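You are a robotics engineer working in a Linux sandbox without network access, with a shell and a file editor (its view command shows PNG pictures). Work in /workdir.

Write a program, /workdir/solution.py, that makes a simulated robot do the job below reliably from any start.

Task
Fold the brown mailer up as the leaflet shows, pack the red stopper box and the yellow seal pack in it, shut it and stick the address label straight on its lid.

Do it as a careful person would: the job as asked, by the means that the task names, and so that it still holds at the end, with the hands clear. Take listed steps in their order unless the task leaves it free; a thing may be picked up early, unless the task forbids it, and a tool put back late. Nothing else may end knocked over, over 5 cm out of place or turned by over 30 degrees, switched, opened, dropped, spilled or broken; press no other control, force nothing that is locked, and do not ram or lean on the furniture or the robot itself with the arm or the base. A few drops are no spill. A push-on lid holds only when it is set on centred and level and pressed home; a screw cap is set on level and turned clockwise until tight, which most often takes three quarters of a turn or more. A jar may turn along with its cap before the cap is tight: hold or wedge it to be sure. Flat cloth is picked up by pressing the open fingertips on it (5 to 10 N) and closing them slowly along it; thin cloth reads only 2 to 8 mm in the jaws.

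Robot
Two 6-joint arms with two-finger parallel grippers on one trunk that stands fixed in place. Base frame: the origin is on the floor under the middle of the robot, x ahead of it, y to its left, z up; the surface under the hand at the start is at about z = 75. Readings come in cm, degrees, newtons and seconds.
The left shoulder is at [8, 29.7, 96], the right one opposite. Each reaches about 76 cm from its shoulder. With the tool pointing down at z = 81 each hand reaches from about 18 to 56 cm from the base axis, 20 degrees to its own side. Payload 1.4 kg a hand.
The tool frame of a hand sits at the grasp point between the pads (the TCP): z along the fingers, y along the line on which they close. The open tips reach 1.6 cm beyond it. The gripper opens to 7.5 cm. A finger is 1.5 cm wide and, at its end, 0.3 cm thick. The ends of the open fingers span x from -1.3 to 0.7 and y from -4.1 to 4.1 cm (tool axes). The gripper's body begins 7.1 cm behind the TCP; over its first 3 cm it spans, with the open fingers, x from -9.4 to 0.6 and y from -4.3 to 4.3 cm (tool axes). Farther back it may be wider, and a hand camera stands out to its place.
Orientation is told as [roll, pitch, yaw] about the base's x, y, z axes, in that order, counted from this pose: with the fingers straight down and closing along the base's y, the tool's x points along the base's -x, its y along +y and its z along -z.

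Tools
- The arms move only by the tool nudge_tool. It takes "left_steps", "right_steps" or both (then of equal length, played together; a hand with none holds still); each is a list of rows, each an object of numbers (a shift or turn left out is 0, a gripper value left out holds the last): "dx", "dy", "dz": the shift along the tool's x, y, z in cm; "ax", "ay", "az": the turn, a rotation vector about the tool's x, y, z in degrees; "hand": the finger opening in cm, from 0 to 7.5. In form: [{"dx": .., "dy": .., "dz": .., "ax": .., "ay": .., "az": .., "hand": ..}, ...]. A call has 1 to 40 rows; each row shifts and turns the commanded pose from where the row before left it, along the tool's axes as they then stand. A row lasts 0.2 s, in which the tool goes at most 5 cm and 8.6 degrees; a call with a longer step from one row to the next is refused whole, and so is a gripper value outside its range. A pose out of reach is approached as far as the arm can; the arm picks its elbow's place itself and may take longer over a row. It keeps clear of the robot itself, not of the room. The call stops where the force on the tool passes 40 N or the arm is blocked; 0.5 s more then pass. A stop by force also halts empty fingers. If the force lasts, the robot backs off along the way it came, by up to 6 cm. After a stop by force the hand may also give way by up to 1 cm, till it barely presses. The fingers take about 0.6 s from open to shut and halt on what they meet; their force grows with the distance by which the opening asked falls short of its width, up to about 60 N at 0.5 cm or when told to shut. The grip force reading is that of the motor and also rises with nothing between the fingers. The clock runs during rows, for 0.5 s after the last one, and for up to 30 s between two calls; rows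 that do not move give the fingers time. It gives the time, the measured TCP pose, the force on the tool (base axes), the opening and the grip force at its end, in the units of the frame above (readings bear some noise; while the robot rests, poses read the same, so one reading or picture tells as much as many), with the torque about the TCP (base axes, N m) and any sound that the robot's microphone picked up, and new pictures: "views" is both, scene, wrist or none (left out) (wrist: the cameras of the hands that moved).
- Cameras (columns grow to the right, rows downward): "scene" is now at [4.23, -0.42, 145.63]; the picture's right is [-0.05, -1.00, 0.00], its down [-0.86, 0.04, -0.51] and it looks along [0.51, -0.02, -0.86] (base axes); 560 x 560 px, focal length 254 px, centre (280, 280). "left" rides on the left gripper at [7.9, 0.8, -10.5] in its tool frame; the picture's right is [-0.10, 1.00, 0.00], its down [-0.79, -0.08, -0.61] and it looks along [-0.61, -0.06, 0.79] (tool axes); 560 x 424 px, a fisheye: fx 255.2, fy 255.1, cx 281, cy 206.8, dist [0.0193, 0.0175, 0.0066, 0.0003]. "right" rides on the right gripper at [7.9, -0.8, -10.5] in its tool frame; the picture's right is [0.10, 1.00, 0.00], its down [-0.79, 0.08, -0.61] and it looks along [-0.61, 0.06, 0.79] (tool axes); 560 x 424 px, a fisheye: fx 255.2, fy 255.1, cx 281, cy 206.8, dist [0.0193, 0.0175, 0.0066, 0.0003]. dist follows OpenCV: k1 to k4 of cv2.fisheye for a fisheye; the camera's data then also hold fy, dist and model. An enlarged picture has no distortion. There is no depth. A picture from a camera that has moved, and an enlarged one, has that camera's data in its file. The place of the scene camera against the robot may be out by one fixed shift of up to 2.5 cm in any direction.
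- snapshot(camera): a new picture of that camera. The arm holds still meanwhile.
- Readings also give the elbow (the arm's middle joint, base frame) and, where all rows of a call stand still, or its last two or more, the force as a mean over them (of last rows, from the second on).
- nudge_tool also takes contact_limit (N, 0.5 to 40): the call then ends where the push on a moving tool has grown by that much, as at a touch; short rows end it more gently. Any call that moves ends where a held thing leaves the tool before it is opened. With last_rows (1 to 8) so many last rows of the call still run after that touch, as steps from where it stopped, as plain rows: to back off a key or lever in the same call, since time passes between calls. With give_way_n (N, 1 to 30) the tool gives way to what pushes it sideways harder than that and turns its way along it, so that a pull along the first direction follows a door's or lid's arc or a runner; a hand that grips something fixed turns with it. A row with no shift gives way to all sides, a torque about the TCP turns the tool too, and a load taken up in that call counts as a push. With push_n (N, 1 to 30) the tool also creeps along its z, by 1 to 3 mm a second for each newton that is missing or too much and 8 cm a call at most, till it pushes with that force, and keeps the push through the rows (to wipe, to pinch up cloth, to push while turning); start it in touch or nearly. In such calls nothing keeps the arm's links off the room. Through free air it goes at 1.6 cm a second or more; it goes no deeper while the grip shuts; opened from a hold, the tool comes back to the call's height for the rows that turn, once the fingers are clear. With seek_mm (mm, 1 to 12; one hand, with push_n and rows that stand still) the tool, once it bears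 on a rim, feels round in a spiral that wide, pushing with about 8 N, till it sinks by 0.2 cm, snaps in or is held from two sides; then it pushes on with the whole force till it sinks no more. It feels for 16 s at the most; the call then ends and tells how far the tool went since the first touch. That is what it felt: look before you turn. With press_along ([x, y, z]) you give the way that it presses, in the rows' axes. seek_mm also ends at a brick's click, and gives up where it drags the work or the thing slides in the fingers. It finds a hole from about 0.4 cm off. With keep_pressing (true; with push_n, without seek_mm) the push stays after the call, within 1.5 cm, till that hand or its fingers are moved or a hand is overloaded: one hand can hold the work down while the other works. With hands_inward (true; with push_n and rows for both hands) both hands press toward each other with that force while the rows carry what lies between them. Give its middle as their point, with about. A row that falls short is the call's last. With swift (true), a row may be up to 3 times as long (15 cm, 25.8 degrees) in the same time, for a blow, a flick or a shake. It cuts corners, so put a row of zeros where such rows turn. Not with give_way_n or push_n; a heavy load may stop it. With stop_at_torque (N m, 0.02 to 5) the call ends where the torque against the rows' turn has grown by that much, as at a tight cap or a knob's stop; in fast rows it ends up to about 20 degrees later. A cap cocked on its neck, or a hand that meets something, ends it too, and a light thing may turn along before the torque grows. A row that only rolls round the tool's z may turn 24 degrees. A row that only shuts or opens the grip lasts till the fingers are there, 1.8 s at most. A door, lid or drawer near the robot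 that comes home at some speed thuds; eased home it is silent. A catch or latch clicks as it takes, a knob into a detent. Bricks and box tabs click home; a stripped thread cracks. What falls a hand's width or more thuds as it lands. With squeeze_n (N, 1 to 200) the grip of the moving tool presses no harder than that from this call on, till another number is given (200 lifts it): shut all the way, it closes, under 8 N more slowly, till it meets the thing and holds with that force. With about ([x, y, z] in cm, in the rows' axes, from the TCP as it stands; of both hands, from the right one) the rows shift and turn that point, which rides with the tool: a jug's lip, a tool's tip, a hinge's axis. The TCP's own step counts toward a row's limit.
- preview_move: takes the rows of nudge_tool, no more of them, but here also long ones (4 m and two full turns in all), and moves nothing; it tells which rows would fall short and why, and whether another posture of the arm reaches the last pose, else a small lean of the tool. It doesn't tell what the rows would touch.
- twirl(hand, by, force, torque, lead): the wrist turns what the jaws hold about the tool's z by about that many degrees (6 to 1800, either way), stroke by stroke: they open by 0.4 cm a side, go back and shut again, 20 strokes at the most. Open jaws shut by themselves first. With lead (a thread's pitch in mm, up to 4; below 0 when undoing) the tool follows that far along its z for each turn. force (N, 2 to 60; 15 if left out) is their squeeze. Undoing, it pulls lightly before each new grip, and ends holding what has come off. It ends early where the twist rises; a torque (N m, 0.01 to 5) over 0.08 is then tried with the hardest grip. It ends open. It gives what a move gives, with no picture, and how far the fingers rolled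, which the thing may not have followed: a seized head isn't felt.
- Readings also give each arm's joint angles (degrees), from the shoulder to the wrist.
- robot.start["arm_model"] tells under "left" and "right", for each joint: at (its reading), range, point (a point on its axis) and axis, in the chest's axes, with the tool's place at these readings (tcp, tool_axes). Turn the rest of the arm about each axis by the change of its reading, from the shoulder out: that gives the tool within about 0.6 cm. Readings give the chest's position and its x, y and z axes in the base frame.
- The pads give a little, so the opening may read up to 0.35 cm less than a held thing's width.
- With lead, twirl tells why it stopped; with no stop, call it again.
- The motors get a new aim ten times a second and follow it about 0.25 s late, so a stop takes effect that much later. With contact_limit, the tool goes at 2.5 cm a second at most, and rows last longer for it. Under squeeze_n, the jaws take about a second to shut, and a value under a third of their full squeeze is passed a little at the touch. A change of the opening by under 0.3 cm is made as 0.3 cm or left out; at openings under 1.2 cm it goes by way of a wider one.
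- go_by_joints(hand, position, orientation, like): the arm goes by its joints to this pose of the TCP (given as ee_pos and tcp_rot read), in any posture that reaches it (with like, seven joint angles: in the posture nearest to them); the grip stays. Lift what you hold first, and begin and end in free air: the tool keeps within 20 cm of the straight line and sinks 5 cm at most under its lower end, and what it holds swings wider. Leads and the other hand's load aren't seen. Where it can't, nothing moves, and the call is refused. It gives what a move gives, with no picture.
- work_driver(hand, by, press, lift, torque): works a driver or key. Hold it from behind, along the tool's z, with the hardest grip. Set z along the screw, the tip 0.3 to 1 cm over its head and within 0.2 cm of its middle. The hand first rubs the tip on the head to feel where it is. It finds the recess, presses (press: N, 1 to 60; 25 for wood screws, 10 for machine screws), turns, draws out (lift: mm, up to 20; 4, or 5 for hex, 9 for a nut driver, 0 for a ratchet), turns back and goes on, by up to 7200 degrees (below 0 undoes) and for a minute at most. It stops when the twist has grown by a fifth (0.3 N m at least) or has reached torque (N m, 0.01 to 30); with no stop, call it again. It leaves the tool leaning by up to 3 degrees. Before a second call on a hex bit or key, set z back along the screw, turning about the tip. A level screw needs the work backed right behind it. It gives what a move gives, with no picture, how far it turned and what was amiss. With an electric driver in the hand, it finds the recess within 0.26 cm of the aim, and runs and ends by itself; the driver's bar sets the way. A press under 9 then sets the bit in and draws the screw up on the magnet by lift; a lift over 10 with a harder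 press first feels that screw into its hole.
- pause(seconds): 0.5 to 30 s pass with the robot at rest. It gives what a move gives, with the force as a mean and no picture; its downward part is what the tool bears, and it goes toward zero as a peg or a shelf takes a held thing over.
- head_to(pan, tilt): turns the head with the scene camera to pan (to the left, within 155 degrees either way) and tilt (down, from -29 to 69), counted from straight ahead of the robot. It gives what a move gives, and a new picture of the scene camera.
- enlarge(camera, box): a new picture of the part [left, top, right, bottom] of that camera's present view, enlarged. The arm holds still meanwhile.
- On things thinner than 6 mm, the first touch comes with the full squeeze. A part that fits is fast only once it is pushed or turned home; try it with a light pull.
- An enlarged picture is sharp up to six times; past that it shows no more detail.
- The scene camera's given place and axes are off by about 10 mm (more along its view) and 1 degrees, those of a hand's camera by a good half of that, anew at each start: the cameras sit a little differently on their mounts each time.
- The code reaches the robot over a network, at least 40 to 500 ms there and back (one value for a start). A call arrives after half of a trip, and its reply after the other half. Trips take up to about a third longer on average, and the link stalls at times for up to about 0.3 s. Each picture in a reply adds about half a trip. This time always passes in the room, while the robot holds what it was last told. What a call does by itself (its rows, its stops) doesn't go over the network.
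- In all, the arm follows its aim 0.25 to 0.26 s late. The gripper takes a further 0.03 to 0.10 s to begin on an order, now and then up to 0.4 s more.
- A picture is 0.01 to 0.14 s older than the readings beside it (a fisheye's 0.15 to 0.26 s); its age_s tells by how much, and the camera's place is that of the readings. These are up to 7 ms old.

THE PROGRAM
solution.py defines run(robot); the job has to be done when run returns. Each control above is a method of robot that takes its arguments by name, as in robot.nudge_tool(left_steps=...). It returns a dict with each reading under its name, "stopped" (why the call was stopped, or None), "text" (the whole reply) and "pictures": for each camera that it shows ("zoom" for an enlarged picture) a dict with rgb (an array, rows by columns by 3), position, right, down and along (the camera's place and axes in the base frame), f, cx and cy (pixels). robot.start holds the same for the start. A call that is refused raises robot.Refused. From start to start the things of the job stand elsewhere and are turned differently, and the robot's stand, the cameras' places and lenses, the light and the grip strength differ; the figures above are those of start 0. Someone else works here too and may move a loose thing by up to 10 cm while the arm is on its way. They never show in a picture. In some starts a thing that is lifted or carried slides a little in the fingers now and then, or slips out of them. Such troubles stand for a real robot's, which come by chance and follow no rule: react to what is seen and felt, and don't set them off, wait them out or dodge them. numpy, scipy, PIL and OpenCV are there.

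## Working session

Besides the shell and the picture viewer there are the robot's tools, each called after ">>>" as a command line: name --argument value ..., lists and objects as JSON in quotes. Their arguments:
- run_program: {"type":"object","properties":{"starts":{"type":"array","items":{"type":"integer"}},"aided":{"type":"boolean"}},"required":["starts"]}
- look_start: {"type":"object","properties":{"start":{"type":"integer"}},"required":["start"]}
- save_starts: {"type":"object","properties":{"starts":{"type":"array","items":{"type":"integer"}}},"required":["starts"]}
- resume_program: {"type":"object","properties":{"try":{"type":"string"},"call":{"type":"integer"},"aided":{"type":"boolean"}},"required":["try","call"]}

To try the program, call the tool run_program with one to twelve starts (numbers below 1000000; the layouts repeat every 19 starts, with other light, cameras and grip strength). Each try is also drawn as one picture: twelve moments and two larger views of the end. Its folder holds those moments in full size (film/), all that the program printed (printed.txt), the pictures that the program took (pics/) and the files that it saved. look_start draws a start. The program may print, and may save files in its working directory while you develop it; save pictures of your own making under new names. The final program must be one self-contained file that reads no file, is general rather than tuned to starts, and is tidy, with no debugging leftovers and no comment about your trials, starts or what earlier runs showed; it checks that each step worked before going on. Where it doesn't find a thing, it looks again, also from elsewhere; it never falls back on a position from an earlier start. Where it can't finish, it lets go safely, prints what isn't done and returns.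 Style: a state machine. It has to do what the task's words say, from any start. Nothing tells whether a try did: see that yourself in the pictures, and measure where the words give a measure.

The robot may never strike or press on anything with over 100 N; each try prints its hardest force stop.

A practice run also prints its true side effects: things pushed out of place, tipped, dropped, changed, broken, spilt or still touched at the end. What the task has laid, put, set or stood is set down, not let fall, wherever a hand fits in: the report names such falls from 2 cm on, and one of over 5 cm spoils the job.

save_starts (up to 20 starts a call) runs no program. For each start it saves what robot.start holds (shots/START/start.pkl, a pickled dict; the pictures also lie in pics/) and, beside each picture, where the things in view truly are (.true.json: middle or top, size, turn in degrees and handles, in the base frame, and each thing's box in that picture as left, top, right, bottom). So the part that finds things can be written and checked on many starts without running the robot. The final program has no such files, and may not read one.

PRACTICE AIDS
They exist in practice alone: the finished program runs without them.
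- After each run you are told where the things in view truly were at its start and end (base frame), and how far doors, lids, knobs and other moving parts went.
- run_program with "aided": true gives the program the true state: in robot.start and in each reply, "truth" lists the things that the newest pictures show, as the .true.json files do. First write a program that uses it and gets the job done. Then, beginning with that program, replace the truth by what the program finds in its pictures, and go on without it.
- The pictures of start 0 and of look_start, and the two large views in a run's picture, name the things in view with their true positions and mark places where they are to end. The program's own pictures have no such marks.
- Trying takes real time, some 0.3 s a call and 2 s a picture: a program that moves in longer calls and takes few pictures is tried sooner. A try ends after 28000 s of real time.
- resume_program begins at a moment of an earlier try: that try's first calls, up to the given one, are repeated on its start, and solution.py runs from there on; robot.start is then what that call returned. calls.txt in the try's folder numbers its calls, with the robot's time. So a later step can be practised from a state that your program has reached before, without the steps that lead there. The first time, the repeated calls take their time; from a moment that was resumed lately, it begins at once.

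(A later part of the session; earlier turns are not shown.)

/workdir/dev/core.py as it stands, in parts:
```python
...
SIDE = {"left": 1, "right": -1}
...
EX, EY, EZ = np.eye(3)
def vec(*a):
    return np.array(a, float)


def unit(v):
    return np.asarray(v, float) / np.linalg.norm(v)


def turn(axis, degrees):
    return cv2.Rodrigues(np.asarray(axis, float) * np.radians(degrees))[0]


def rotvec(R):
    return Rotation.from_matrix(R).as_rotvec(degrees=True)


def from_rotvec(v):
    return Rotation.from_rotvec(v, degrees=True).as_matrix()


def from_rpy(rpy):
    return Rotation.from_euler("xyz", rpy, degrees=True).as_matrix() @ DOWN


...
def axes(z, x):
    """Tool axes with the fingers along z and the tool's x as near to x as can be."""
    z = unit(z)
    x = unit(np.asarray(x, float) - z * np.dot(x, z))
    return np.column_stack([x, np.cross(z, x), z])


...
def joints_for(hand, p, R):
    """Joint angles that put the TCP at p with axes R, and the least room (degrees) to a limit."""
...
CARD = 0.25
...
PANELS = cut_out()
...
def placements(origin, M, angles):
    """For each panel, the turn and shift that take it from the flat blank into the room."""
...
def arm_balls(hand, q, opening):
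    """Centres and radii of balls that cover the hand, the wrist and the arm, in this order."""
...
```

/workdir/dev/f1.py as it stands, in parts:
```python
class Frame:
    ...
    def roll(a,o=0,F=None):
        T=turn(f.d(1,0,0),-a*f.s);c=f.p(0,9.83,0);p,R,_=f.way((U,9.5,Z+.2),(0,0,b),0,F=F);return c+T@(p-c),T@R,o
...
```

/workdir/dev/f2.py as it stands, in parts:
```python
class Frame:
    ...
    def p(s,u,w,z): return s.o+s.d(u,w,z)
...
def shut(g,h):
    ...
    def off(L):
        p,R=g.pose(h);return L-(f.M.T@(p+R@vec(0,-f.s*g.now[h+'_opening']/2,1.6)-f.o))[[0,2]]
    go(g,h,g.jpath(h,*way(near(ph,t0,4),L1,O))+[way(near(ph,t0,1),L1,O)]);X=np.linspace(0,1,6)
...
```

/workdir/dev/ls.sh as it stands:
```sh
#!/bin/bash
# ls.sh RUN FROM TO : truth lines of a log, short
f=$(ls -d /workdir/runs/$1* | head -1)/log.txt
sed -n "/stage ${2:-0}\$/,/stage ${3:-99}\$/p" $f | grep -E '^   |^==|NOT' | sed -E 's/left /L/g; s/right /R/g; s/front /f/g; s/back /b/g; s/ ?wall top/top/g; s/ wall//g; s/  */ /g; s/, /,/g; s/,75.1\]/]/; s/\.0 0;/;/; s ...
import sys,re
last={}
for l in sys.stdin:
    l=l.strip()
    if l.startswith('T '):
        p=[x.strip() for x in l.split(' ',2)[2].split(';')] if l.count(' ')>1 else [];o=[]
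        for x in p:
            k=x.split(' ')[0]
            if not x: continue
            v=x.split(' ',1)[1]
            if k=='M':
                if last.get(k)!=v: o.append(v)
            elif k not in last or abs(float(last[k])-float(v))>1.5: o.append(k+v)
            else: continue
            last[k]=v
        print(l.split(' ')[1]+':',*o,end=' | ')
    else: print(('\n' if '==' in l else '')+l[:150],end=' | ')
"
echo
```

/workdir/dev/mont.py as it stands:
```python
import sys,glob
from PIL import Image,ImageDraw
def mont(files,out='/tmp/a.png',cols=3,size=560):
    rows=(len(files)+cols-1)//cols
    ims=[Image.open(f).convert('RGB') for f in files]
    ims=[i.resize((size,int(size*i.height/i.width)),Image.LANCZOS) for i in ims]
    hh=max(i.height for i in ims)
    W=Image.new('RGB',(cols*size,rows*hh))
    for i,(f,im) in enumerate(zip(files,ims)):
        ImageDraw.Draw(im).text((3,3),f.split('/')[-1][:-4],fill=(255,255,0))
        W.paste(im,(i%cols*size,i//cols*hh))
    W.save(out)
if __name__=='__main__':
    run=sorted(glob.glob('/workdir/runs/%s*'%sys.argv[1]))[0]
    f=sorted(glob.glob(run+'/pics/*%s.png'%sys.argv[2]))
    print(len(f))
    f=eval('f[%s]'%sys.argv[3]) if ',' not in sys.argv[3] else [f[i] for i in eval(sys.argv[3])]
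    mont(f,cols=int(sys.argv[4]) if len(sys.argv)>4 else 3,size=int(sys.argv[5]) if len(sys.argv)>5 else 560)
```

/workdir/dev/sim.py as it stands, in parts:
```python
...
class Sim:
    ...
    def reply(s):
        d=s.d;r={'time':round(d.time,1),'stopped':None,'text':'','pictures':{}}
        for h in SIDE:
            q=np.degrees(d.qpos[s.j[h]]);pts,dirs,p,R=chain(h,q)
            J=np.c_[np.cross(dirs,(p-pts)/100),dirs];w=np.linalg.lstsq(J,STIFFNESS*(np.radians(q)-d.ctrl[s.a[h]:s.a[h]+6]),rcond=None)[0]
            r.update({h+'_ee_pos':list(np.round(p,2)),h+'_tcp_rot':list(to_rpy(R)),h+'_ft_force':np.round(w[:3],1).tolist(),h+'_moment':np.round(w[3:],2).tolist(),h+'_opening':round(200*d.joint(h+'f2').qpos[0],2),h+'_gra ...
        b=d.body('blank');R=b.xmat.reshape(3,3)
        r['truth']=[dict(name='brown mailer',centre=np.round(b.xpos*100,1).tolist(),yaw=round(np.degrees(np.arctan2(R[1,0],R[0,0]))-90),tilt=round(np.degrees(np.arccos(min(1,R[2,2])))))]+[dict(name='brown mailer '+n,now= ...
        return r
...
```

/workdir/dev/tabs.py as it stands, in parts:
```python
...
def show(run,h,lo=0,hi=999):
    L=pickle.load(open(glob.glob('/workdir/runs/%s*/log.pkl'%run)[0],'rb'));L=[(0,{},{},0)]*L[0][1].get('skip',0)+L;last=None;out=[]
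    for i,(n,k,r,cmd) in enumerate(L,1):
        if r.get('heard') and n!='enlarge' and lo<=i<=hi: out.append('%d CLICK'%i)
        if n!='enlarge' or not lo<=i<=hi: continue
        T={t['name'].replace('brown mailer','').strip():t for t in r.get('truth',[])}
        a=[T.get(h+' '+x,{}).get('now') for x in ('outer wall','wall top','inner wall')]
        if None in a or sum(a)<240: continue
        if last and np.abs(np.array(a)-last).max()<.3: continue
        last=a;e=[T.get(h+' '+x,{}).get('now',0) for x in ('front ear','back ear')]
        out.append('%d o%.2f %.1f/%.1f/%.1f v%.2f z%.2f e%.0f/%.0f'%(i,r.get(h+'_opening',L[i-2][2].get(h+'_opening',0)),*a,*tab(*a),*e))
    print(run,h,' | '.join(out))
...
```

>>> resume_program --try "028_start28" --call 202 --aided true

```text
start 28: the program ran to its end; ended at 486 s after 71 calls; force stops 0; side effects: none; picture: runs/031_start28/film.png
truly, at the start (base frame, cm): brown mailer middle [35.9, -0.1, 75.1], turned -85.0 degrees; red stopper box middle [49.5, 30.2, 76.4], turned 166.0 degrees; brown mailer inside top [36.3, 0.0, 75.3], turned -85.0 degrees; yellow seal pack middle [71.4, 25.8, 75.9], turned 138.0 degrees; address label middle [41.0, -39.5, 82.5], turned -91.0 degrees; brown mailer right front ear middle [27.5, -13.1, 75.1], turned to -0.0 degrees (shut 90.0, open 0.0); brown mailer right outer wall middle [37.1, -13.4, 75.1], turned to 0.0 degrees (shut 90.0, open 0.0); brown mailer right wall top middle [37.5, -17.3, 75.1], turned to 0.0 degrees (shut 90.0, open 0.0); brown mailer right inner wall middle [37.8, -21.1, 75.1], turned to 0.0 degrees (shut 90.0, open 0.0); brown mailer front wall middle [26.2, -0.9, 75.1], turned to 0.0 degrees (shut 90.0, open 0.0); brown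 mailer right back ear middle [46.5, -11.4, 75.1], turned to 0.0 degrees (shut 90.0, open 0.0); brown mailer back wall middle [45.5, 0.8, 75.1], turned to -0.0 degrees (shut 90.0, open 0.0); brown mailer left front ear middle [25.2, 11.3, 75.1], turned to -0.0 degrees (shut 90.0, open 0.0); brown mailer right lid wing middle [56.1, -9.6, 75.1], turned to 0.0 degrees (shut 90.0, open 0.0); brown mailer left outer wall middle [34.6, 13.3, 75.1], turned to 0.0 degrees (shut 90.0, open 0.0); brown mailer lid middle [55.0, 1.7, 75.1], turned to -0.0 degrees (shut 90.0, open 0.0)
truly, at the end (base frame, cm): brown mailer middle [38.6, 8.0, 75.1], turned -93.0 degrees; red stopper box middle [39.3, 11.5, 76.7], turned 177.0 degrees; brown mailer inside top [39.0, 8.0, 75.3], turned -93.0 degrees; yellow seal pack middle [38.5, 4.4, 76.2], turned 178.0 degrees; address label middle [41.0, -39.5, 82.5], turned -91.0 degrees; brown mailer left wall top middle [39.1, 17.5, 82.3], turned to 87.9 degrees (shut 90.0, open 0.0); brown mailer left front ear middle [35.7, 17.7, 78.6], turned to 89.5 degrees (shut 90.0, open 0.0); brown mailer left outer wall middle [39.1, 17.9, 78.7], turned to 89.6 degrees (shut 90.0, open 0.0); brown mailer left lid wing middle [39.2, 16.7, 79.4], turned to 89.2 degrees (shut 90.0, open 0.0); brown mailer left inner wall middle [39.1, 17.1, 78.8], turned to 91.6 degrees (shut 90.0, open 0.0); brown mailer lid middle [38.7, 8.0, 82.0], turned to 91.2 degrees (shut 90.0, open 0.0); brown mailer front wall middle [32.5, 8.3, 78.7], turned to 89.3 degrees (shut 90.0, open 0.0); brown mailer tuck flap middle [32.8, 8.3, 78.6], turned to 88.4 degrees (shut 90.0, open 0.0); label feeder middle [45.0, -39.6, 78.7], turned -91.0 degrees; brown mailer back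 wall middle [44.7, 7.7, 78.7], turned to 91.0 degrees (shut 90.0, open 0.0); brown mailer right wall top middle [38.2, -1.5, 82.3], turned to 88.7 degrees (shut 90.0, open 0.0)
truly, parts that move: brown mailer right front ear turns from 90 (shut) to 0 (open) degrees: -0 at the start, -0 to 89.5 on the way, 89.5 at the end; brown mailer right outer wall turns from 90 (shut) to 0 (open) degrees: 0 at the start, 0 to 89.6 on the way, 89.6 at the end; brown mailer right wall top turns from 90 (shut) to 0 (open) degrees: 0 at the start, 0 to 88.9 on the way, 88.7 at the end; brown mailer right inner wall turns from 90 (shut) to 0 (open) degrees: 0 at the start, 0 to 90.7 on the way, 90.7 at the end; brown mailer front wall turns from 90 (shut) to 0 (open) degrees: 0 at the start, 0 to 89.5 on the way, 89.3 at the end; brown mailer right back ear turns from 90 (shut) to 0 (open) degrees: 0 at the start, 0 to 0 on the way, 0 at the end; brown mailer back wall turns from 90 (shut) to 0 (open) degrees: -0 at the start, -0 to 91.1 on the way, 91 at the end; brown mailer left front ear turns from 90 (shut) to 0 (open) degrees: -0 at the start, -0 to 89.5 on the way, 89.5 at the end
```

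```bash
cd /workdir/dev; cp f2.py f2_run31.py; ./ls.sh 031 7 | cut -c1-1100; python mont.py 031 zoom 6:30 6 250
```

```text
== stage 7 | 210: [44.2,8.8,75.2] -88 Rwing20 Lwing15 Rtop89 Ltop88 lid1 Router90 Louter90 Rinner91 Linner92 Lfear90 | 212: [44.1,8.8,75.2] -90 Rwing93 Lwing91 lid-1 t-13 | 214: [44.0,8.6] -89 lid47 fwall89 | 219: [44.0,8.6,75.2] -89 Lwing88 | route 3 0 0.5 | 225: [42.8,8.4,75.2] -93 lid42 Rwing88 t-1 bwall91 | felt: 67N 4.0 | 227: lid67 | 229: [42.7,8.4] -93 lid45 | 232: [42.0,8.5] -91 | 
== stage 8 | route 4 0 0.3 | 235: [41.9,8.5] -91 | 237: [41.9,8.5,75.2] -91 t34 | 239: [41.8,8.6] -91 t14 | 
== stage 8.5 | route 4 0 0.3 | 242: [41.7,8.5,75.2] -90 t44 | 244: t67 | 246: [41.7,8.5] -90 t100 lid43 | 248: t50 | 
== stage 9 | route 4 0 0.1 | 251: [41.6,8.5,75.2] -90 t122 lid40 | off: [-0.8-0.8] [ 5.1 -1.7] | 253: [41.6,8.5] -89 t131 | off: [-1.10.1] [ 4.3 -4. ] | 255: t129 lid49 | off: [-0.70.2] [ 2.3 -4.5] | 257: t125 lid60 | off: [0.0.5] [ 1. -5.2] | 259: lid64 | off: [-0.2-0.1] [ 1.4 -3.4] | 261: lid66 | off: [-0.3-0.3] [ 1.5 -3.2] | 263: [38.6,8.0] -93 lid75 t101 | 265: lid91 t88 | 269: | 273: | 
27
```

View /tmp/a.png

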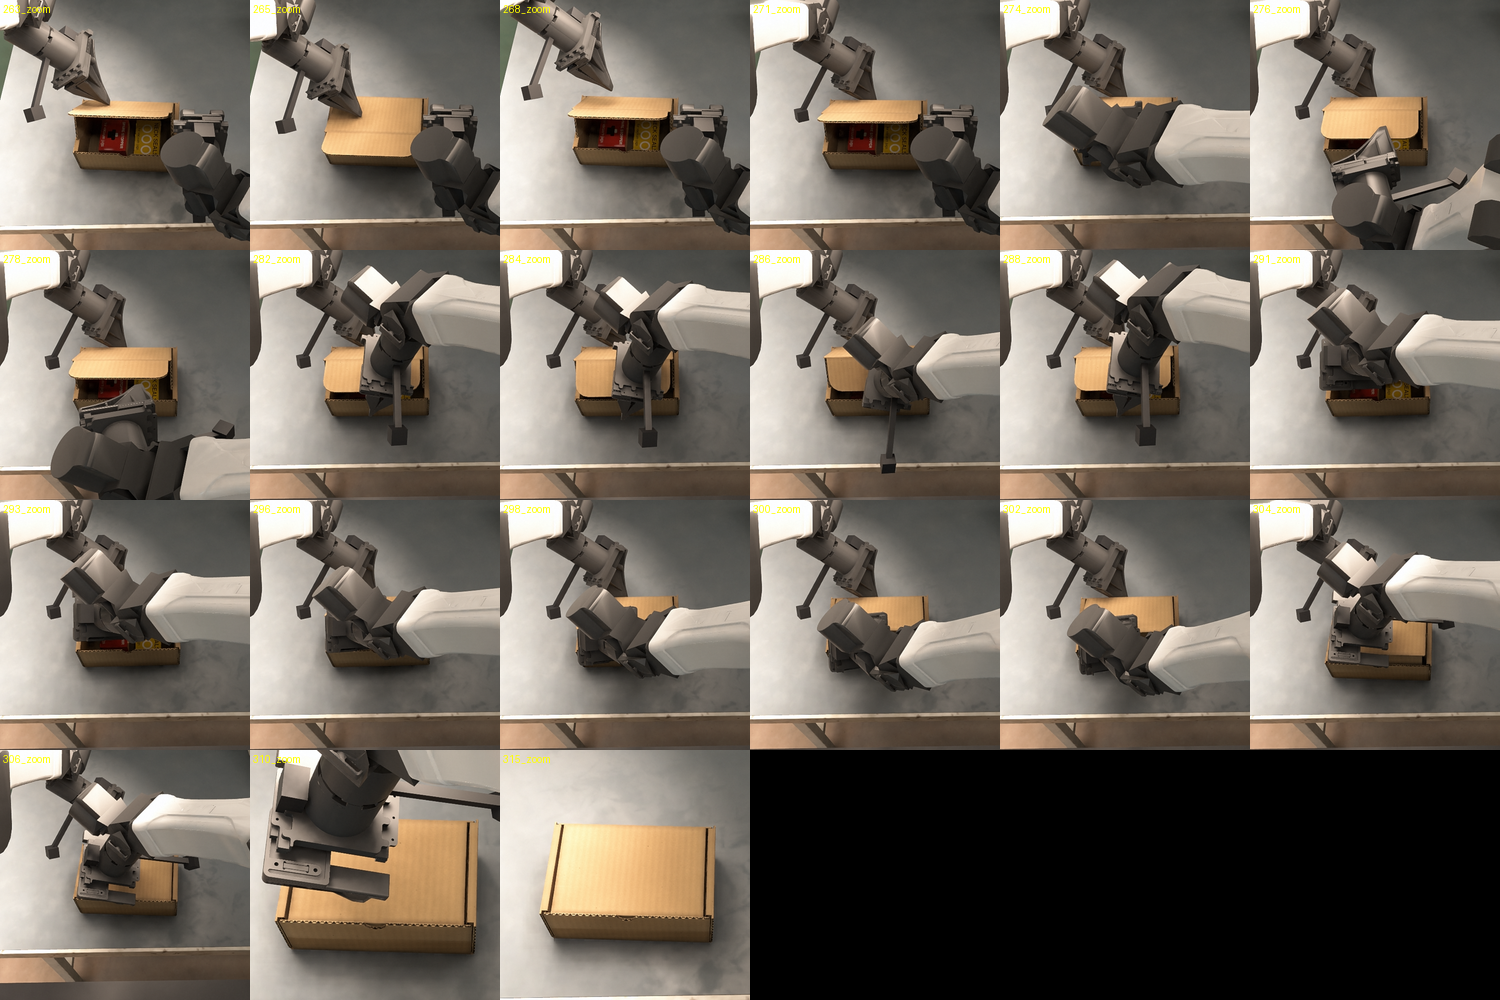

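```bash
cd /workdir/dev; python - <<'E'
import pickle,glob
for f in sorted(glob.glob('/workdir/runs/*/log.pkl')):
    try: L=pickle.load(open(f,'rb'))
    except Exception as e: print(f,e);continue
    z=[x for x in L if x[0]=='enlarge']
    print(f.split('/')[-2],len(L),len(z),end=' | ')
L=pickle.load(open(glob.glob('/workdir/runs/028_start28/log.pkl')[0],'rb'))
z=[x for x in L if x[0]=='enlarge'][0];p=z[2]['pictures'];print(z[1],{k:{a:(b.shape if a=='rgb' else b) for a,b in v.items()} for k,v in p.items()});print(z[2]['truth'][0],z[2]['truth'][5]);print(z[2]['text'][:400])
h=[x for x in L if x[0]=='head_to'][0];print({a:b for a,b in h[2]['pictures']['scene'].items() if a!='rgb'})
E
```

```text
004_start16 20 12 | 005_start16 20 12 | 006_start16 33 12 | 009_start16 24 8 | 009_start35 31 13 | 009_start54 24 8 | 010_start16 35 12 | 010_start35 35 12 | 011_start16 36 14 | 011_start35 36 14 | 013_start14 31 11 | 013_start33 31 11 | 013_start52 31 11 | 015_start28 34 13 | 015_start47 35 11 | 015_start66 22 7 | 015_start9 39 14 | 017_start9 36 14 | 018_start28 51 18 | 018_start47 64 22 | 018_start9 22 5 | 019_start28 78 25 | 019_start9 42 8 | 020_start28 80 25 | 020_start9 80 22 | 021_start104 34 13 | 021_start28 67 19 | 021_start47 80 22 | 021_start66 34 13 | 021_start85 34 13 | 021_start9 80 22 | 022_start9 30 12 | 023_start28 13 6 | 024_start28 73 22 | 024_start47 73 22 | 024_start9 109 32 | 026_start28 64 26 | 027_start28 232 75 | 027_start47 148 47 | 027_start9 159 48 | 028_start28 229 77 | 028_start47 217 78 | 028_start66 46 13 | 028_start9 152 55 | 029_start28 62 24 | 030_start28 74 29 | 031_start28 70 27 | {'camera': 'scene', 'box': [185, 195, 375, 385]} {'zoom': {'position': array([3.700e+00, 1.000e-02, 1.452e+02]), 'right': array([ 0., -1.,  0.]), 'down': array([-8.823e-01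, -1.000e-04, -4.707e-01]), 'along': array([ 0.4707,  0.    , -0.8823]), 'f': 826.1, 'cx': 280.0, 'cy': 250.5, 'age_s': 0.032, 'rgb': (560, 560, 3)}}
{'name': 'brown mailer', 'centre': [35.9, -0.1, 75.2], 'size': [19.6, 12.3, 0.3], 'yaw': -85.0, 'tilt': 0, 'foot_top_z': [75.0, 75.3]} {'name': 'brown mailer left back ear', 'centre': [44.3, 12.9, 75.9], 'handles': [[43.7, 15.0, 76.5]], 'moves': 'turns', 'axis': [1.0, 0.09, 0.0], 'pivot': [44.7, 10.3, 75.1], 'now': 15.3, 'shut_open': [90.0, 0.0]}
2.95 times; it has an f, cx and cy of its own
{'position': array([  3.72,  -0.  , 145.2 ]), 'right': array([-1.e-04, -1.e+00,  0.e+00]), 'down': array([-8.824e-01,  1.000e-04, -4.705e-01]), 'along': array([ 0.4705,  0.    , -0.8824]), 'f': 280.3, 'cx': 280.0, 'cy': 280.0, 'age_s': 0.044}
```

```bash
cd /workdir/dev; cat > vis.py <<'E'
NAMES = list(PANELS)
CHAINS = {"base": []}
for _name in NAMES[1:]:
    CHAINS[_name] = CHAINS[PANELS[_name][0]] + [_name]


def panel_map(scale=10):
    """Which panel lies at each place of the flat blank."""
    labels = np.full((80 * scale, 80 * scale), -1, np.int8)
    for i, name in enumerate(NAMES):
        cv2.fillPoly(labels, [np.round((PANELS[name][3][:, 1::-1] + 40) * scale).astype(np.int32)], i)
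    return labels


def rim_samples(step=0.6):
    """Points along the panels' outlines: the panel, the place, and the directions along and out of the rim."""
    rows = []
    for i, name in enumerate(NAMES):
        outline = PANELS[name][3]
        for a, b in zip(outline, np.roll(outline, -1, 0)):
            along = unit(b - a)
            out = np.cross(along, EZ) * np.sign(np.cross(along, EZ) @ (a - outline.mean(0)))
            count = max(1, round(np.linalg.norm(b - a) / step))
            rows += [np.r_[i, a + (b - a) * (k + 0.5) / count, along, out] for k in range(count)]
    rows = np.array(rows)
    return rows[:, 0].astype(int), rows[:, 1:4], rows[:, 4:7], rows[:, 7:]


PANEL_MAP = panel_map()
RIM = rim_samples()


class View:
    """A picture of the scene camera, with the camera's place put right."""

    def __init__(self, picture, fix, arms=None, tint=(0.0, 0.6)):
        R, shift = fix
        self.position = R @ np.array(picture["position"]) + shift
        self.axes = R @ np.column_stack([picture["right"], picture["down"], picture["along"]])
        self.f, self.centre = picture["f"], vec(picture["cx"] - 0.5, picture["cy"] - 0.5)
        self.rgb = picture["rgb"]
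        self.logs = np.log(cv2.GaussianBlur(self.rgb.astype(np.float32), (0, 0), 0.8) + 6)
        self.light = self.logs.mean(2)
        self.warm = self.logs[..., 0] - self.logs[..., 2]
        self.brown = (self.warm - tint[0]) / (tint[1] - tint[0])
        self.arms = arms

    def project(self, points):
        local = (np.asarray(points, float) - self.position) @ self.axes
        return local[..., :2] / local[..., 2:] * self.f + self.centre

    def at_height(self, pixels, z):
        flat = (np.asarray(pixels, float) - self.centre) / self.f
        rays = np.concatenate([flat, np.ones_like(flat[..., :1])], -1) @ self.axes.T
        return self.position + rays * (z - self.position[2]) / rays[..., 2:]

    def sample(self, image, points):
        pixels = self.project(points).astype(np.float32)
        return cv2.remap(image, pixels[..., 0], pixels[..., 1], cv2.INTER_LINEAR, borderMode=cv2.BORDER_REPLICATE)

    def shows(self, points):
        """Which points lie in the picture and are not hidden by the arms."""
        pixels = self.project(points)
        inside = ((pixels > 4) & (pixels < np.array(self.light.shape[::-1]) - 5)).all(1)
        if self.arms is None:
            return inside
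        centres, radii = self.arms[0] - self.position, self.arms[1]
        rays = points - self.position
        far = np.linalg.norm(rays, axis=1, keepdims=True)
        depth = rays / far @ centres.T
        hidden = ((centres ** 2).sum(1) - depth ** 2 < radii ** 2) & (depth < far + 1)
        return inside & ~hidden.any(1)


class Shape:
    """The mailer in the room: the place and axes of its base and the angle of each crease."""

    def __init__(self, origin, M, angles):
        self.origin, self.M, self.angles = origin, M, dict(angles)
        placed = placements(origin, M, angles)
        self.R = np.array([placed[name][0] for name in NAMES])
        self.t = np.array([placed[name][1] for name in NAMES])

    def bent(self, changes):
        return Shape(self.origin, self.M, {**self.angles, **changes})

    def first_hit(self, eye, points):
        """The first panel on the line of sight to each point (or -1), and how far before the point it lies."""
        start = np.einsum("kji,kj->ki", self.R, eye - self.t)[:, None]
        rays = (points - eye) @ self.R
        share = -start[..., 2] / np.where(np.abs(rays[..., 2]) < 1e-6, 1e-6, rays[..., 2])
        cells = np.clip((start[..., :2] + rays[..., :2] * share[..., None] + 40) * 10 + 0.5, 0, 799).astype(int)
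        hit = PANEL_MAP[cells[..., 0], cells[..., 1]] == np.arange(len(NAMES))[:, None]
        share = np.where(hit, share, 9)
        before = (1 - share.min(0)) * np.linalg.norm(points - eye, axis=1)
        return np.where(hit.any(0), share.argmin(0), -1), before

    def edges(self, view):
        """The rim points that the picture should show: panel, place, direction across, and if on the outline."""
        panel = RIM[0]
        points, along, out = (np.einsum("nij,nj->ni", self.R[panel], x) for x in RIM[1:])
        points, normal = points + self.t[panel], self.R[panel, :, 2]
        across = np.cross(points - view.position, along)
        size = np.linalg.norm(across, axis=1, keepdims=True)
        across *= np.where((across * out).sum(1, keepdims=True) < 0, -1, 1) / size
        _, cover = self.first_hit(view.position, points + across * 0.12)
        beside, gap = self.first_hit(view.position, points + across * 0.45)
        outline = beside < 0
        level = (np.abs((self.R[beside, :, 2] * normal).sum(1)) > 0.9) & (np.abs(gap) < 0.6)
        keep = (cover < 0.5) & (outline | ~level) & (size[:, 0] > 20) & view.shows(points)
        points = points + across * (outline * np.abs((across * normal).sum(1)) * CARD / 2)[:, None]
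        return panel[keep], points[keep], across[keep], outline[keep]

    def levers(self, panel, points, creases):
        """How the points move with a shift (cm) and a turn (degrees) of the whole, and with each crease."""
        moves = [np.broadcast_to(axis, points.shape) for axis in np.eye(3)]
        moves += [np.radians(np.cross(axis, points - self.origin)) for axis in np.eye(3)]
        for name in creases:
            i, (_, point, axis, _) = NAMES.index(name), PANELS[name]
            rides = np.array([name in CHAINS[other] for other in NAMES])[panel, None]
            moves.append(rides * np.radians(np.cross(self.R[i] @ axis, points - self.R[i] @ point - self.t[i])))
        return np.stack(moves, 1)


def evidence(view, points, across, outline, reach):
    """Offsets across the expected edges, and how much the picture looks like such an edge at each."""
    offsets = np.arange(-reach - 0.1, reach + 0.11, 0.05)
    line = points[:, None] + across[:, None] * offsets[:, None]
    brown, light = np.clip(view.sample(view.brown, line), 0, 1.1), view.sample(view.light, line)
    step = np.clip((brown[:, :-4] - brown[:, 4:]) / 0.5, 0, 1.3) * np.clip(brown[:, :-4] / 0.5, 0, 1)
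    shade = np.tanh(np.abs(light[:, :-4] - light[:, 4:]) / 0.25)
    shade *= np.clip(np.minimum(brown[:, :-4], brown[:, 4:]) / 0.3 - 1, 0, 1)
    return offsets[2:-2], np.where(outline[:, None], step, 0.7 * shade)


def support(view, shape, slack=0.15):
    """For each panel, the sum over its expected edge points of how well they are met, and their number."""
    panel, *edge = shape.edges(view)
    if not len(panel):
        return np.zeros((2, len(NAMES)))
    met = evidence(view, *edge, slack)[1].max(1)
    return np.array([np.bincount(panel, weights, len(NAMES)) for weights in (np.minimum(met, 1), None)])


def refine(view, shape, doubt, loose, widths=(0.6, 0.4, 0.25, 0.15, 0.1)):
    """Pull the shape onto the picture's edges.

    doubt tells how far the base may be shifted and turned, loose how far each crease may be off.
    Gives the new shape and the doubt that is left, in the same order.
    """
    prior = 1 / np.square(np.r_[doubt, list(loose.values())] + 1e-4)
    moved, known = np.zeros(len(prior)), np.diag(prior)
    for width in widths:
        panel, points, across, outline = shape.edges(view)
        if len(panel) < 8:
            break
        J = np.einsum("nkj,nj->nk", shape.levers(panel, points, loose), across)
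        offsets, met = evidence(view, points, across, outline, 0.2 + 2.5 * width)
        step = np.zeros(len(prior))
        for _ in range(6):
            pull = met ** 3 * np.exp(-0.5 * ((offsets - (J @ step)[:, None]) / width) ** 2)
            total = pull.sum(1) + 1e-9
            weight = total / (total + 0.8) / (0.25 + width) ** 2
            known = J.T * weight @ J + np.diag(prior)
            step = np.linalg.solve(known, J.T @ (weight * (pull @ offsets) / total) - prior * moved)
        moved += step
        angles = {name: shape.angles.get(name, 0) + change for name, change in zip(loose, step[6:])}
        shape = Shape(shape.origin + step[:3], from_rotvec(step[3:6]) @ shape.M, {**shape.angles, **angles})
    return shape, np.sqrt(np.diag(np.linalg.inv(known)))


def locate(view, shape, reach, turns):
    """The shift along the table and the turn at which the shape's outline covers the most brown card."""
    cell = 0.5
    half = 36 + reach
    ticks = np.arange(-half, half, cell)
    ground = shape.origin + np.stack(np.meshgrid(ticks, ticks, [0.0], indexing="ij"), -1)[:, :, 0]
    brown = view.sample(view.brown, ground)
    field = np.clip(brown * 2.5 - 1.25, -1, 1) * view.shows(ground.reshape(-1, 3)).reshape(brown.shape)
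    best, size = (-np.inf, shape), round(72 / cell)
    for angle in turns:
        turned = Shape(shape.origin, turn(EZ, angle) @ shape.M, shape.angles)
        mask = np.zeros((size, size), np.uint8)
        for name, R, t in zip(NAMES, turned.R, turned.t):
            shadow = view.at_height(view.project(PANELS[name][3] @ R.T + t), shape.origin[2]) - shape.origin
            cv2.fillPoly(mask, [np.round((shadow[:, 1::-1] + 36) / cell * 8).astype(np.int32)], 1, shift=3)
        template = 2.0 * mask - cv2.dilate(mask, np.ones((11, 11), np.uint8))
        score = cv2.matchTemplate(field.astype(np.float32), template.astype(np.float32), cv2.TM_CCORR)
        shift = vec(*np.unravel_index(score.argmax(), score.shape)) * cell - reach
        worth = score.max() / np.abs(template).sum()
        if worth > best[0]:
            best = worth, Shape(shape.origin + vec(*shift, 0), turned.M, shape.angles)
    return best
E
cat > vt.py <<'E'
import pickle,glob,sys,time
from core import *
exec(open('vis.py').read())
NOFIX=(np.eye(3),np.zeros(3))
def arms_of(r,grow=.7):
    B=[arm_balls(h,joints_for(h,np.array(r[h+'_ee_pos']),from_rpy(r[h+'_tcp_rot']))[0],r[h+'_opening']) for h in SIDE]
    c,rad=np.vstack([b[0] for b in B]),np.concatenate([b[1] for b in B]);return c,rad+grow+(rad>3)*1.0
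def shots(run):
    L=pickle.load(open(glob.glob('/workdir/runs/%s*/log.pkl'%run)[0],'rb'));A={};out=[];S=None
    if L[0][1].get('skip'): A={n:90 for n in NAMES if 'wall' in n or 'ear' in n}
    for i,(n,k,r,c) in enumerate(L):
        th={t['name'].replace('brown mailer','').strip():t for t in r.get('truth',[])}
        A.update({n:t['now'] for n,t in th.items() if 'now' in t})
        if n=='enlarge' and '' in th and k['camera']=='scene':
            m=th[''];out.append(dict(i=i+1,pic=r['pictures']['zoom'],r=r,S=Shape(vec(*m['centre'][:2],75),turn(EZ,m['yaw']+90),A),tilt=m['tilt'],th=th))
    return out
def tint_of(V):
    w=V.warm[::4,::4].ravel();h,e=np.histogram(w,np.arange(-.5,1.5,.02));h=ndimage.gaussian_filter1d(h*1.,2);a=e[h.argmax()];m=e[:-1]>a+.3
    return a,e[:-1][m][h[m].argmax()]
def draw(V,S,S2=None,balls=False):
    im=cv2.resize(V.rgb,None,fx=2,fy=2);P=lambda p:tuple(np.round(p*2+.5).astype(int))
    for X,cols in ((S2,((0,0,255),)*2),(S,((0,255,0),(255,0,0)))):
        if X is None: continue
        _,p,a,o=X.edges(V)
        for q,k in zip(V.project(p),o): cv2.circle(im,P(q),2,cols[0 if k else 1],-1)
    if balls:
        for c,r in zip(*V.arms): cv2.circle(im,P(V.project(c)),int(2*r*V.f/((c-V.position)@V.axes[:,2])),(255,255,0),1)
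    return im
def sheet(I,cols,size,out='/tmp/a.png'):
    I=[cv2.resize(i,(size,size),interpolation=cv2.INTER_AREA) for i in I];I+=[I[0]*0]*(-len(I)%cols)
    cv2.imwrite(out,np.vstack([np.hstack(I[i:i+cols]) for i in range(0,len(I),cols)])[...,::-1])
def onto(S,T):
    "the fix that takes shape S onto T";R=T.M@S.M.T;return R,T.origin-R@S.origin
def compose(a,b): return a[0]@b[0],a[0]@b[1]+a[1]
yaw=lambda S:np.degrees(np.arctan2(S.M[1,0],S.M[0,0]))
E
python - <<'E'
from vt import *
I=[]
for run in ('028_start28','028_start47','028_start9','028_start66'):
    Z=shots(run);z=Z[1];V=View(z['pic'],NOFIX);tint=tint_of(V);V=View(z['pic'],NOFIX,arms_of(z['r']),tint);t=time.time()
    w,S=locate(V,z['S'],8,range(-12,13,3));t1=time.time()
    S,d=refine(V,S,(3,3,2,1,1,5),{'left back ear':10})
    print(run,np.round(tint,2),'%.2f'%w,np.round(S.origin-z['S'].origin,2),np.round(rotvec(S.M@z['S'].M.T),2),np.round(d,2),'%.2f %.2f'%(t1-t,time.time()-t1))
    I.append(draw(V,S,z['S'],True))
sheet(I,2,760)
E
```

```text
028_start28 [0.18 0.62] 0.45 [ 0.26 -0.54 -1.91] [-0.58  1.35  1.08] [0.12 0.09 0.27 0.59 0.37 0.26 9.65] 0.54 0.06
028_start47 [0.56 0.9 ] -0.18 [8.59 8.2  0.19] [ 0.02 -0.   11.47] [ 1.91  2.89  1.86  1.    1.    4.54 10.  ] 0.21 0.07
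028_start9 [0.3  0.76] 0.52 [ 1.92  0.25 -0.02] [ 0.23  0.24 -0.8 ] [0.08 0.07 0.17 0.52 0.29 0.25 9.69] 0.14 0.05
028_start66 [0.1  0.56] 0.53 [ 0.77 -1.73  0.3 ] [-0.4  -0.17 -0.53] [0.09 0.07 0.18 0.56 0.32 0.27 4.53] 0.13 0.05
```

View /tmp/a.png

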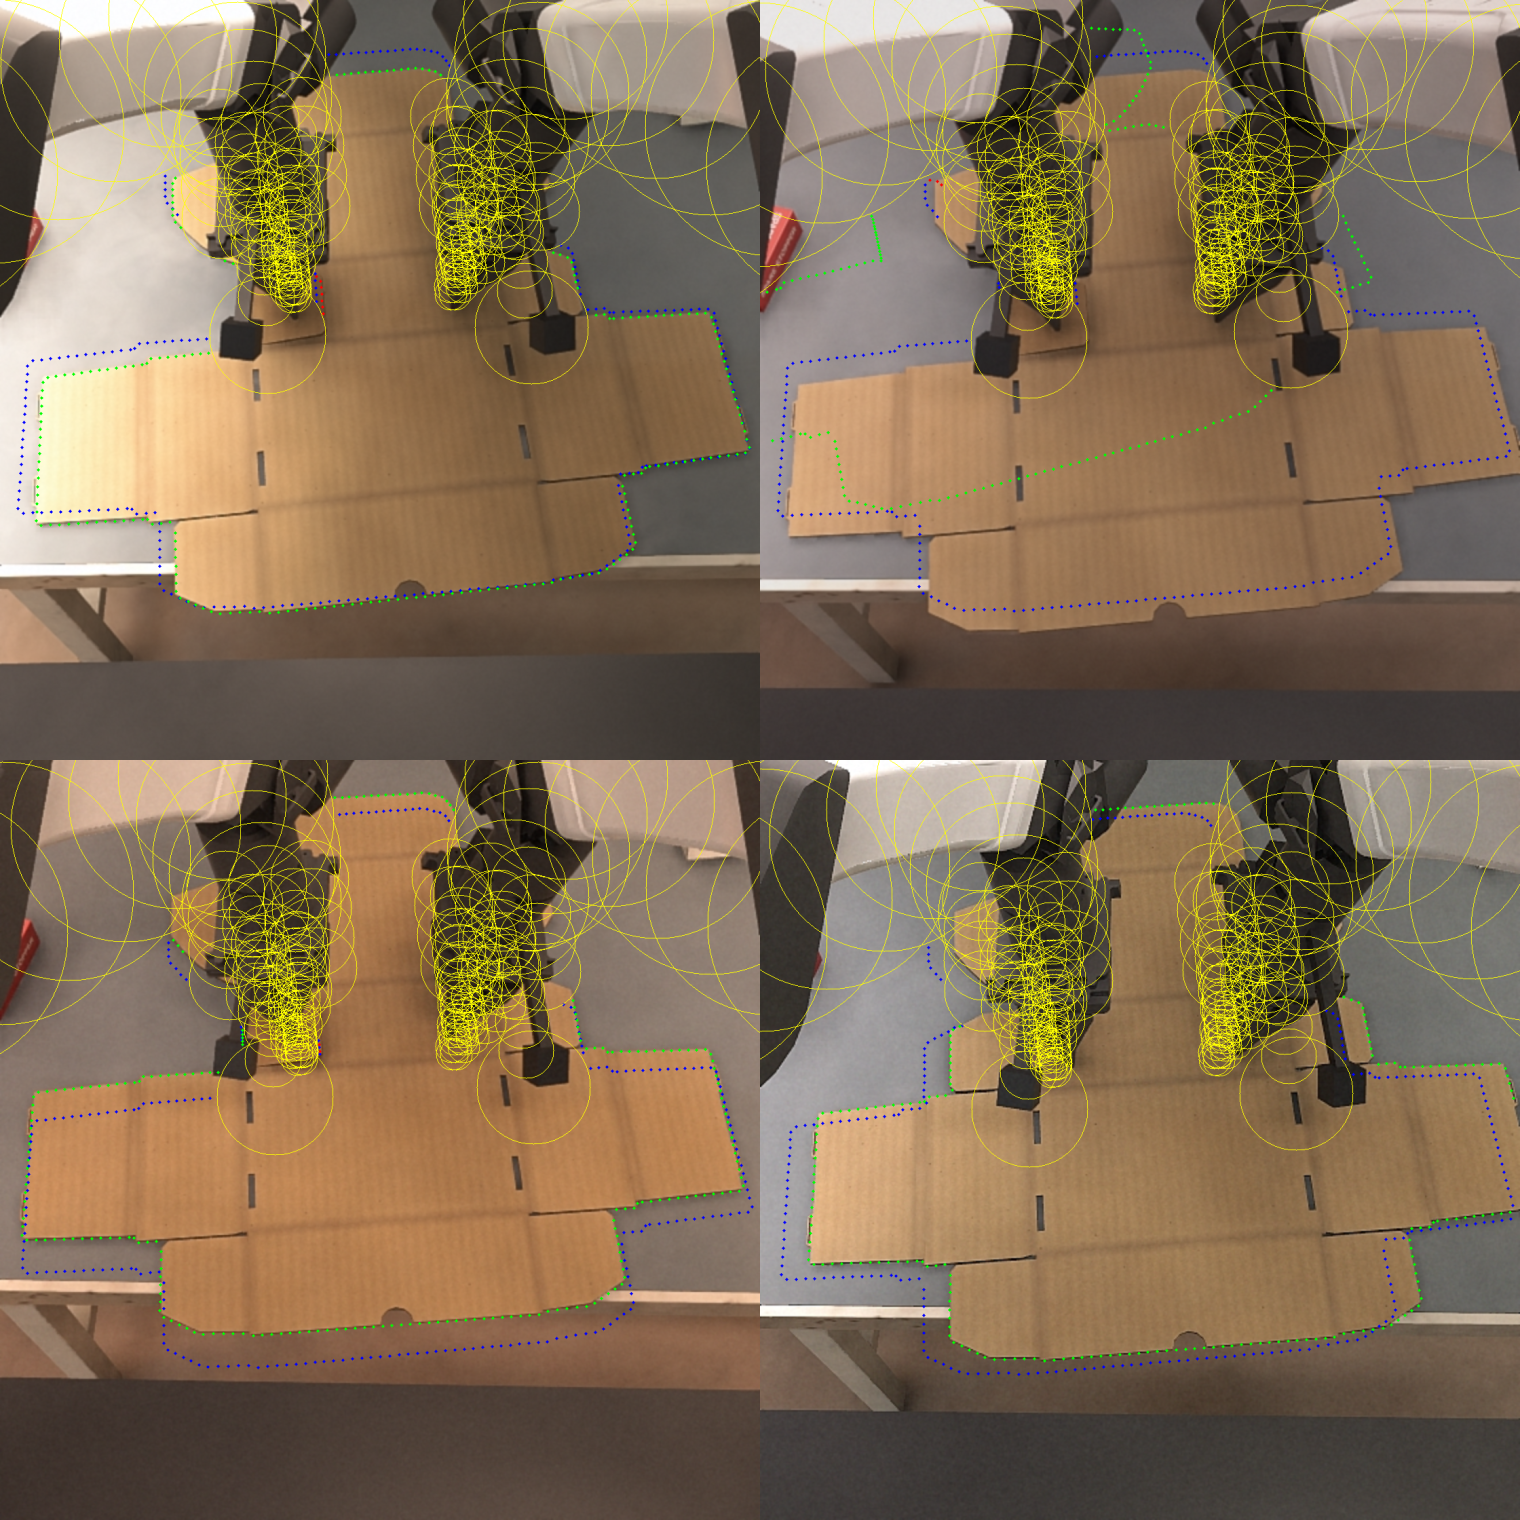

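```bash
cd /workdir/dev; cat >> vt.py <<'E'
def tint_of(V):
    w=V.warm[::3,::3][V.light[::3,::3]>np.log(60)];t=w.mean()
    for i in range(10): a,b=np.median(w[w<t]),np.median(w[w>t]);t=(a+b)/2
    return a,b
def exact(z):
    S=z['S'];A=[];b=[]
    for n,t in z['th'].items():
        if n in NAMES or n=='':
            u,v,_=S.M.T@(vec(*t['centre'])-S.origin)
            if n in ('','lid','tuck flap','front wall','back wall'): A.append((0,1,u));b.append(v)
            if n=='' or 'outer' in n or 'inner' in n or 'top' in n: A.append((1,0,-v));b.append(u)
    x=np.linalg.lstsq(np.r_[A,[(0,0,6)]],np.r_[b,0],rcond=None)[0]
    return Shape(S.origin+S.M@vec(x[0],x[1],0),turn(EZ,np.degrees(x[2]))@S.M,S.angles)
def true_fix(Z,n=8):
    tint=tint_of(View(Z[0]['pic'],NOFIX));F=[]
    for z in [z for z in Z if z['tilt']==0][:n]:
        T=exact(z);V=View(z['pic'],NOFIX,arms_of(z['r']),tint);w,S=locate(V,T,5,(0,));S,d=refine(V,S,(3,3,2,1,1,3),{});R,t=onto(S,T);c=vec(40,0,75)
        F.append(np.r_[rotvec(R),R@c+t-c])
    m=np.median(F,0);R=from_rotvec(m[:3]);return (R,m[3:]+c-R@c),tint,np.array(F)
def finger_lines(r,h):
    p,R,o=np.array(r[h+'_ee_pos']),from_rpy(r[h+'_tcp_rot']),r[h+'_opening']
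    return [p+np.array([(.6,s*o/2,-7.1),(.6,s*o/2,1.6),(-.6,s*o/2,1.6),(-9.3,s*o/2,-7.1)])@R.T for s in (1,-1)]+[p+np.array([(7.9,.8*SIDE[h],-10.5),(7.9,.8*SIDE[h],-10.3)])@R.T]
E
python - <<'E'
from vt import *
FX={}
for run in ('028_start28','028_start47','028_start9','028_start66','027_start28','027_start47','027_start9'):
    Z=shots(run);fix,tint,F=true_fix(Z);FX[run]=fix,tint;print(run,np.round(tint,2),np.round(np.median(F,0),2),np.round(F.std(0),2))
for r in ('029','030','031'): FX[r+'_start28']=FX['028_start28']
pickle.dump(FX,open('/tmp/fx.pkl','wb'))
I=[]
for run in ('028_start28','028_start47','028_start9'):
    Z=shots(run);fix,tint=FX[run]
    for k,h in ((0,'left'),(2,'right'),(3,'right'),(10,'right'),(10,'left'),(13,'left')):
        z=Z[k];V=View(z['pic'],fix);im=cv2.resize(V.rgb,None,fx=4,fy=4,interpolation=cv2.INTER_CUBIC);im=(255*(im/255.)**.6).astype(np.uint8)
        for L in finger_lines(z['r'],h): cv2.polylines(im,[np.round(V.project(L)*4+1.5).astype(np.int32)],False,(0,255,0),2)
        c=np.round(V.project(z['r'][h+'_ee_pos'])*4).astype(int);I.append(cv2.getRectSubPix(im,(520,520),(float(c[0]),float(c[1]))))
sheet(I,6,260)
E
```

```text
028_start28 [0.13 0.6 ] [ 0.63 -1.37 -0.77 -0.29  0.49  1.93] [0.07 0.07 0.02 0.03 0.03 0.07]
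028_start47 [0.06 0.56] [ 0.86 -0.78  0.32  1.34  0.7   0.32] [0.09 0.05 0.03 0.02 0.02 0.03]
028_start9 [0.28 0.75] [-0.23 -0.25  1.1  -1.92 -0.2  -0.01] [0.09 0.03 0.04 0.01 0.02 0.02]
028_start66 [0.08 0.56] [ 0.38  0.2   0.83 -0.82  1.83 -0.29] [0.09 0.04 0.02 0.01 0.03 0.02]
027_start28 [0.12 0.6 ] [ 0.63 -1.39 -0.77 -0.29  0.51  1.92] [0.07 0.07 0.03 0.03 0.03 0.06]
027_start47 [0.06 0.56] [ 0.86 -0.81  0.31  1.34  0.71  0.34] [0.1  0.05 0.03 0.02 0.02 0.04]
027_start9 [0.28 0.75] [-0.21 -0.25  1.1  -1.92 -0.21 -0.01] [0.09 0.03 0.03 0.01 0.03 0.02]
```

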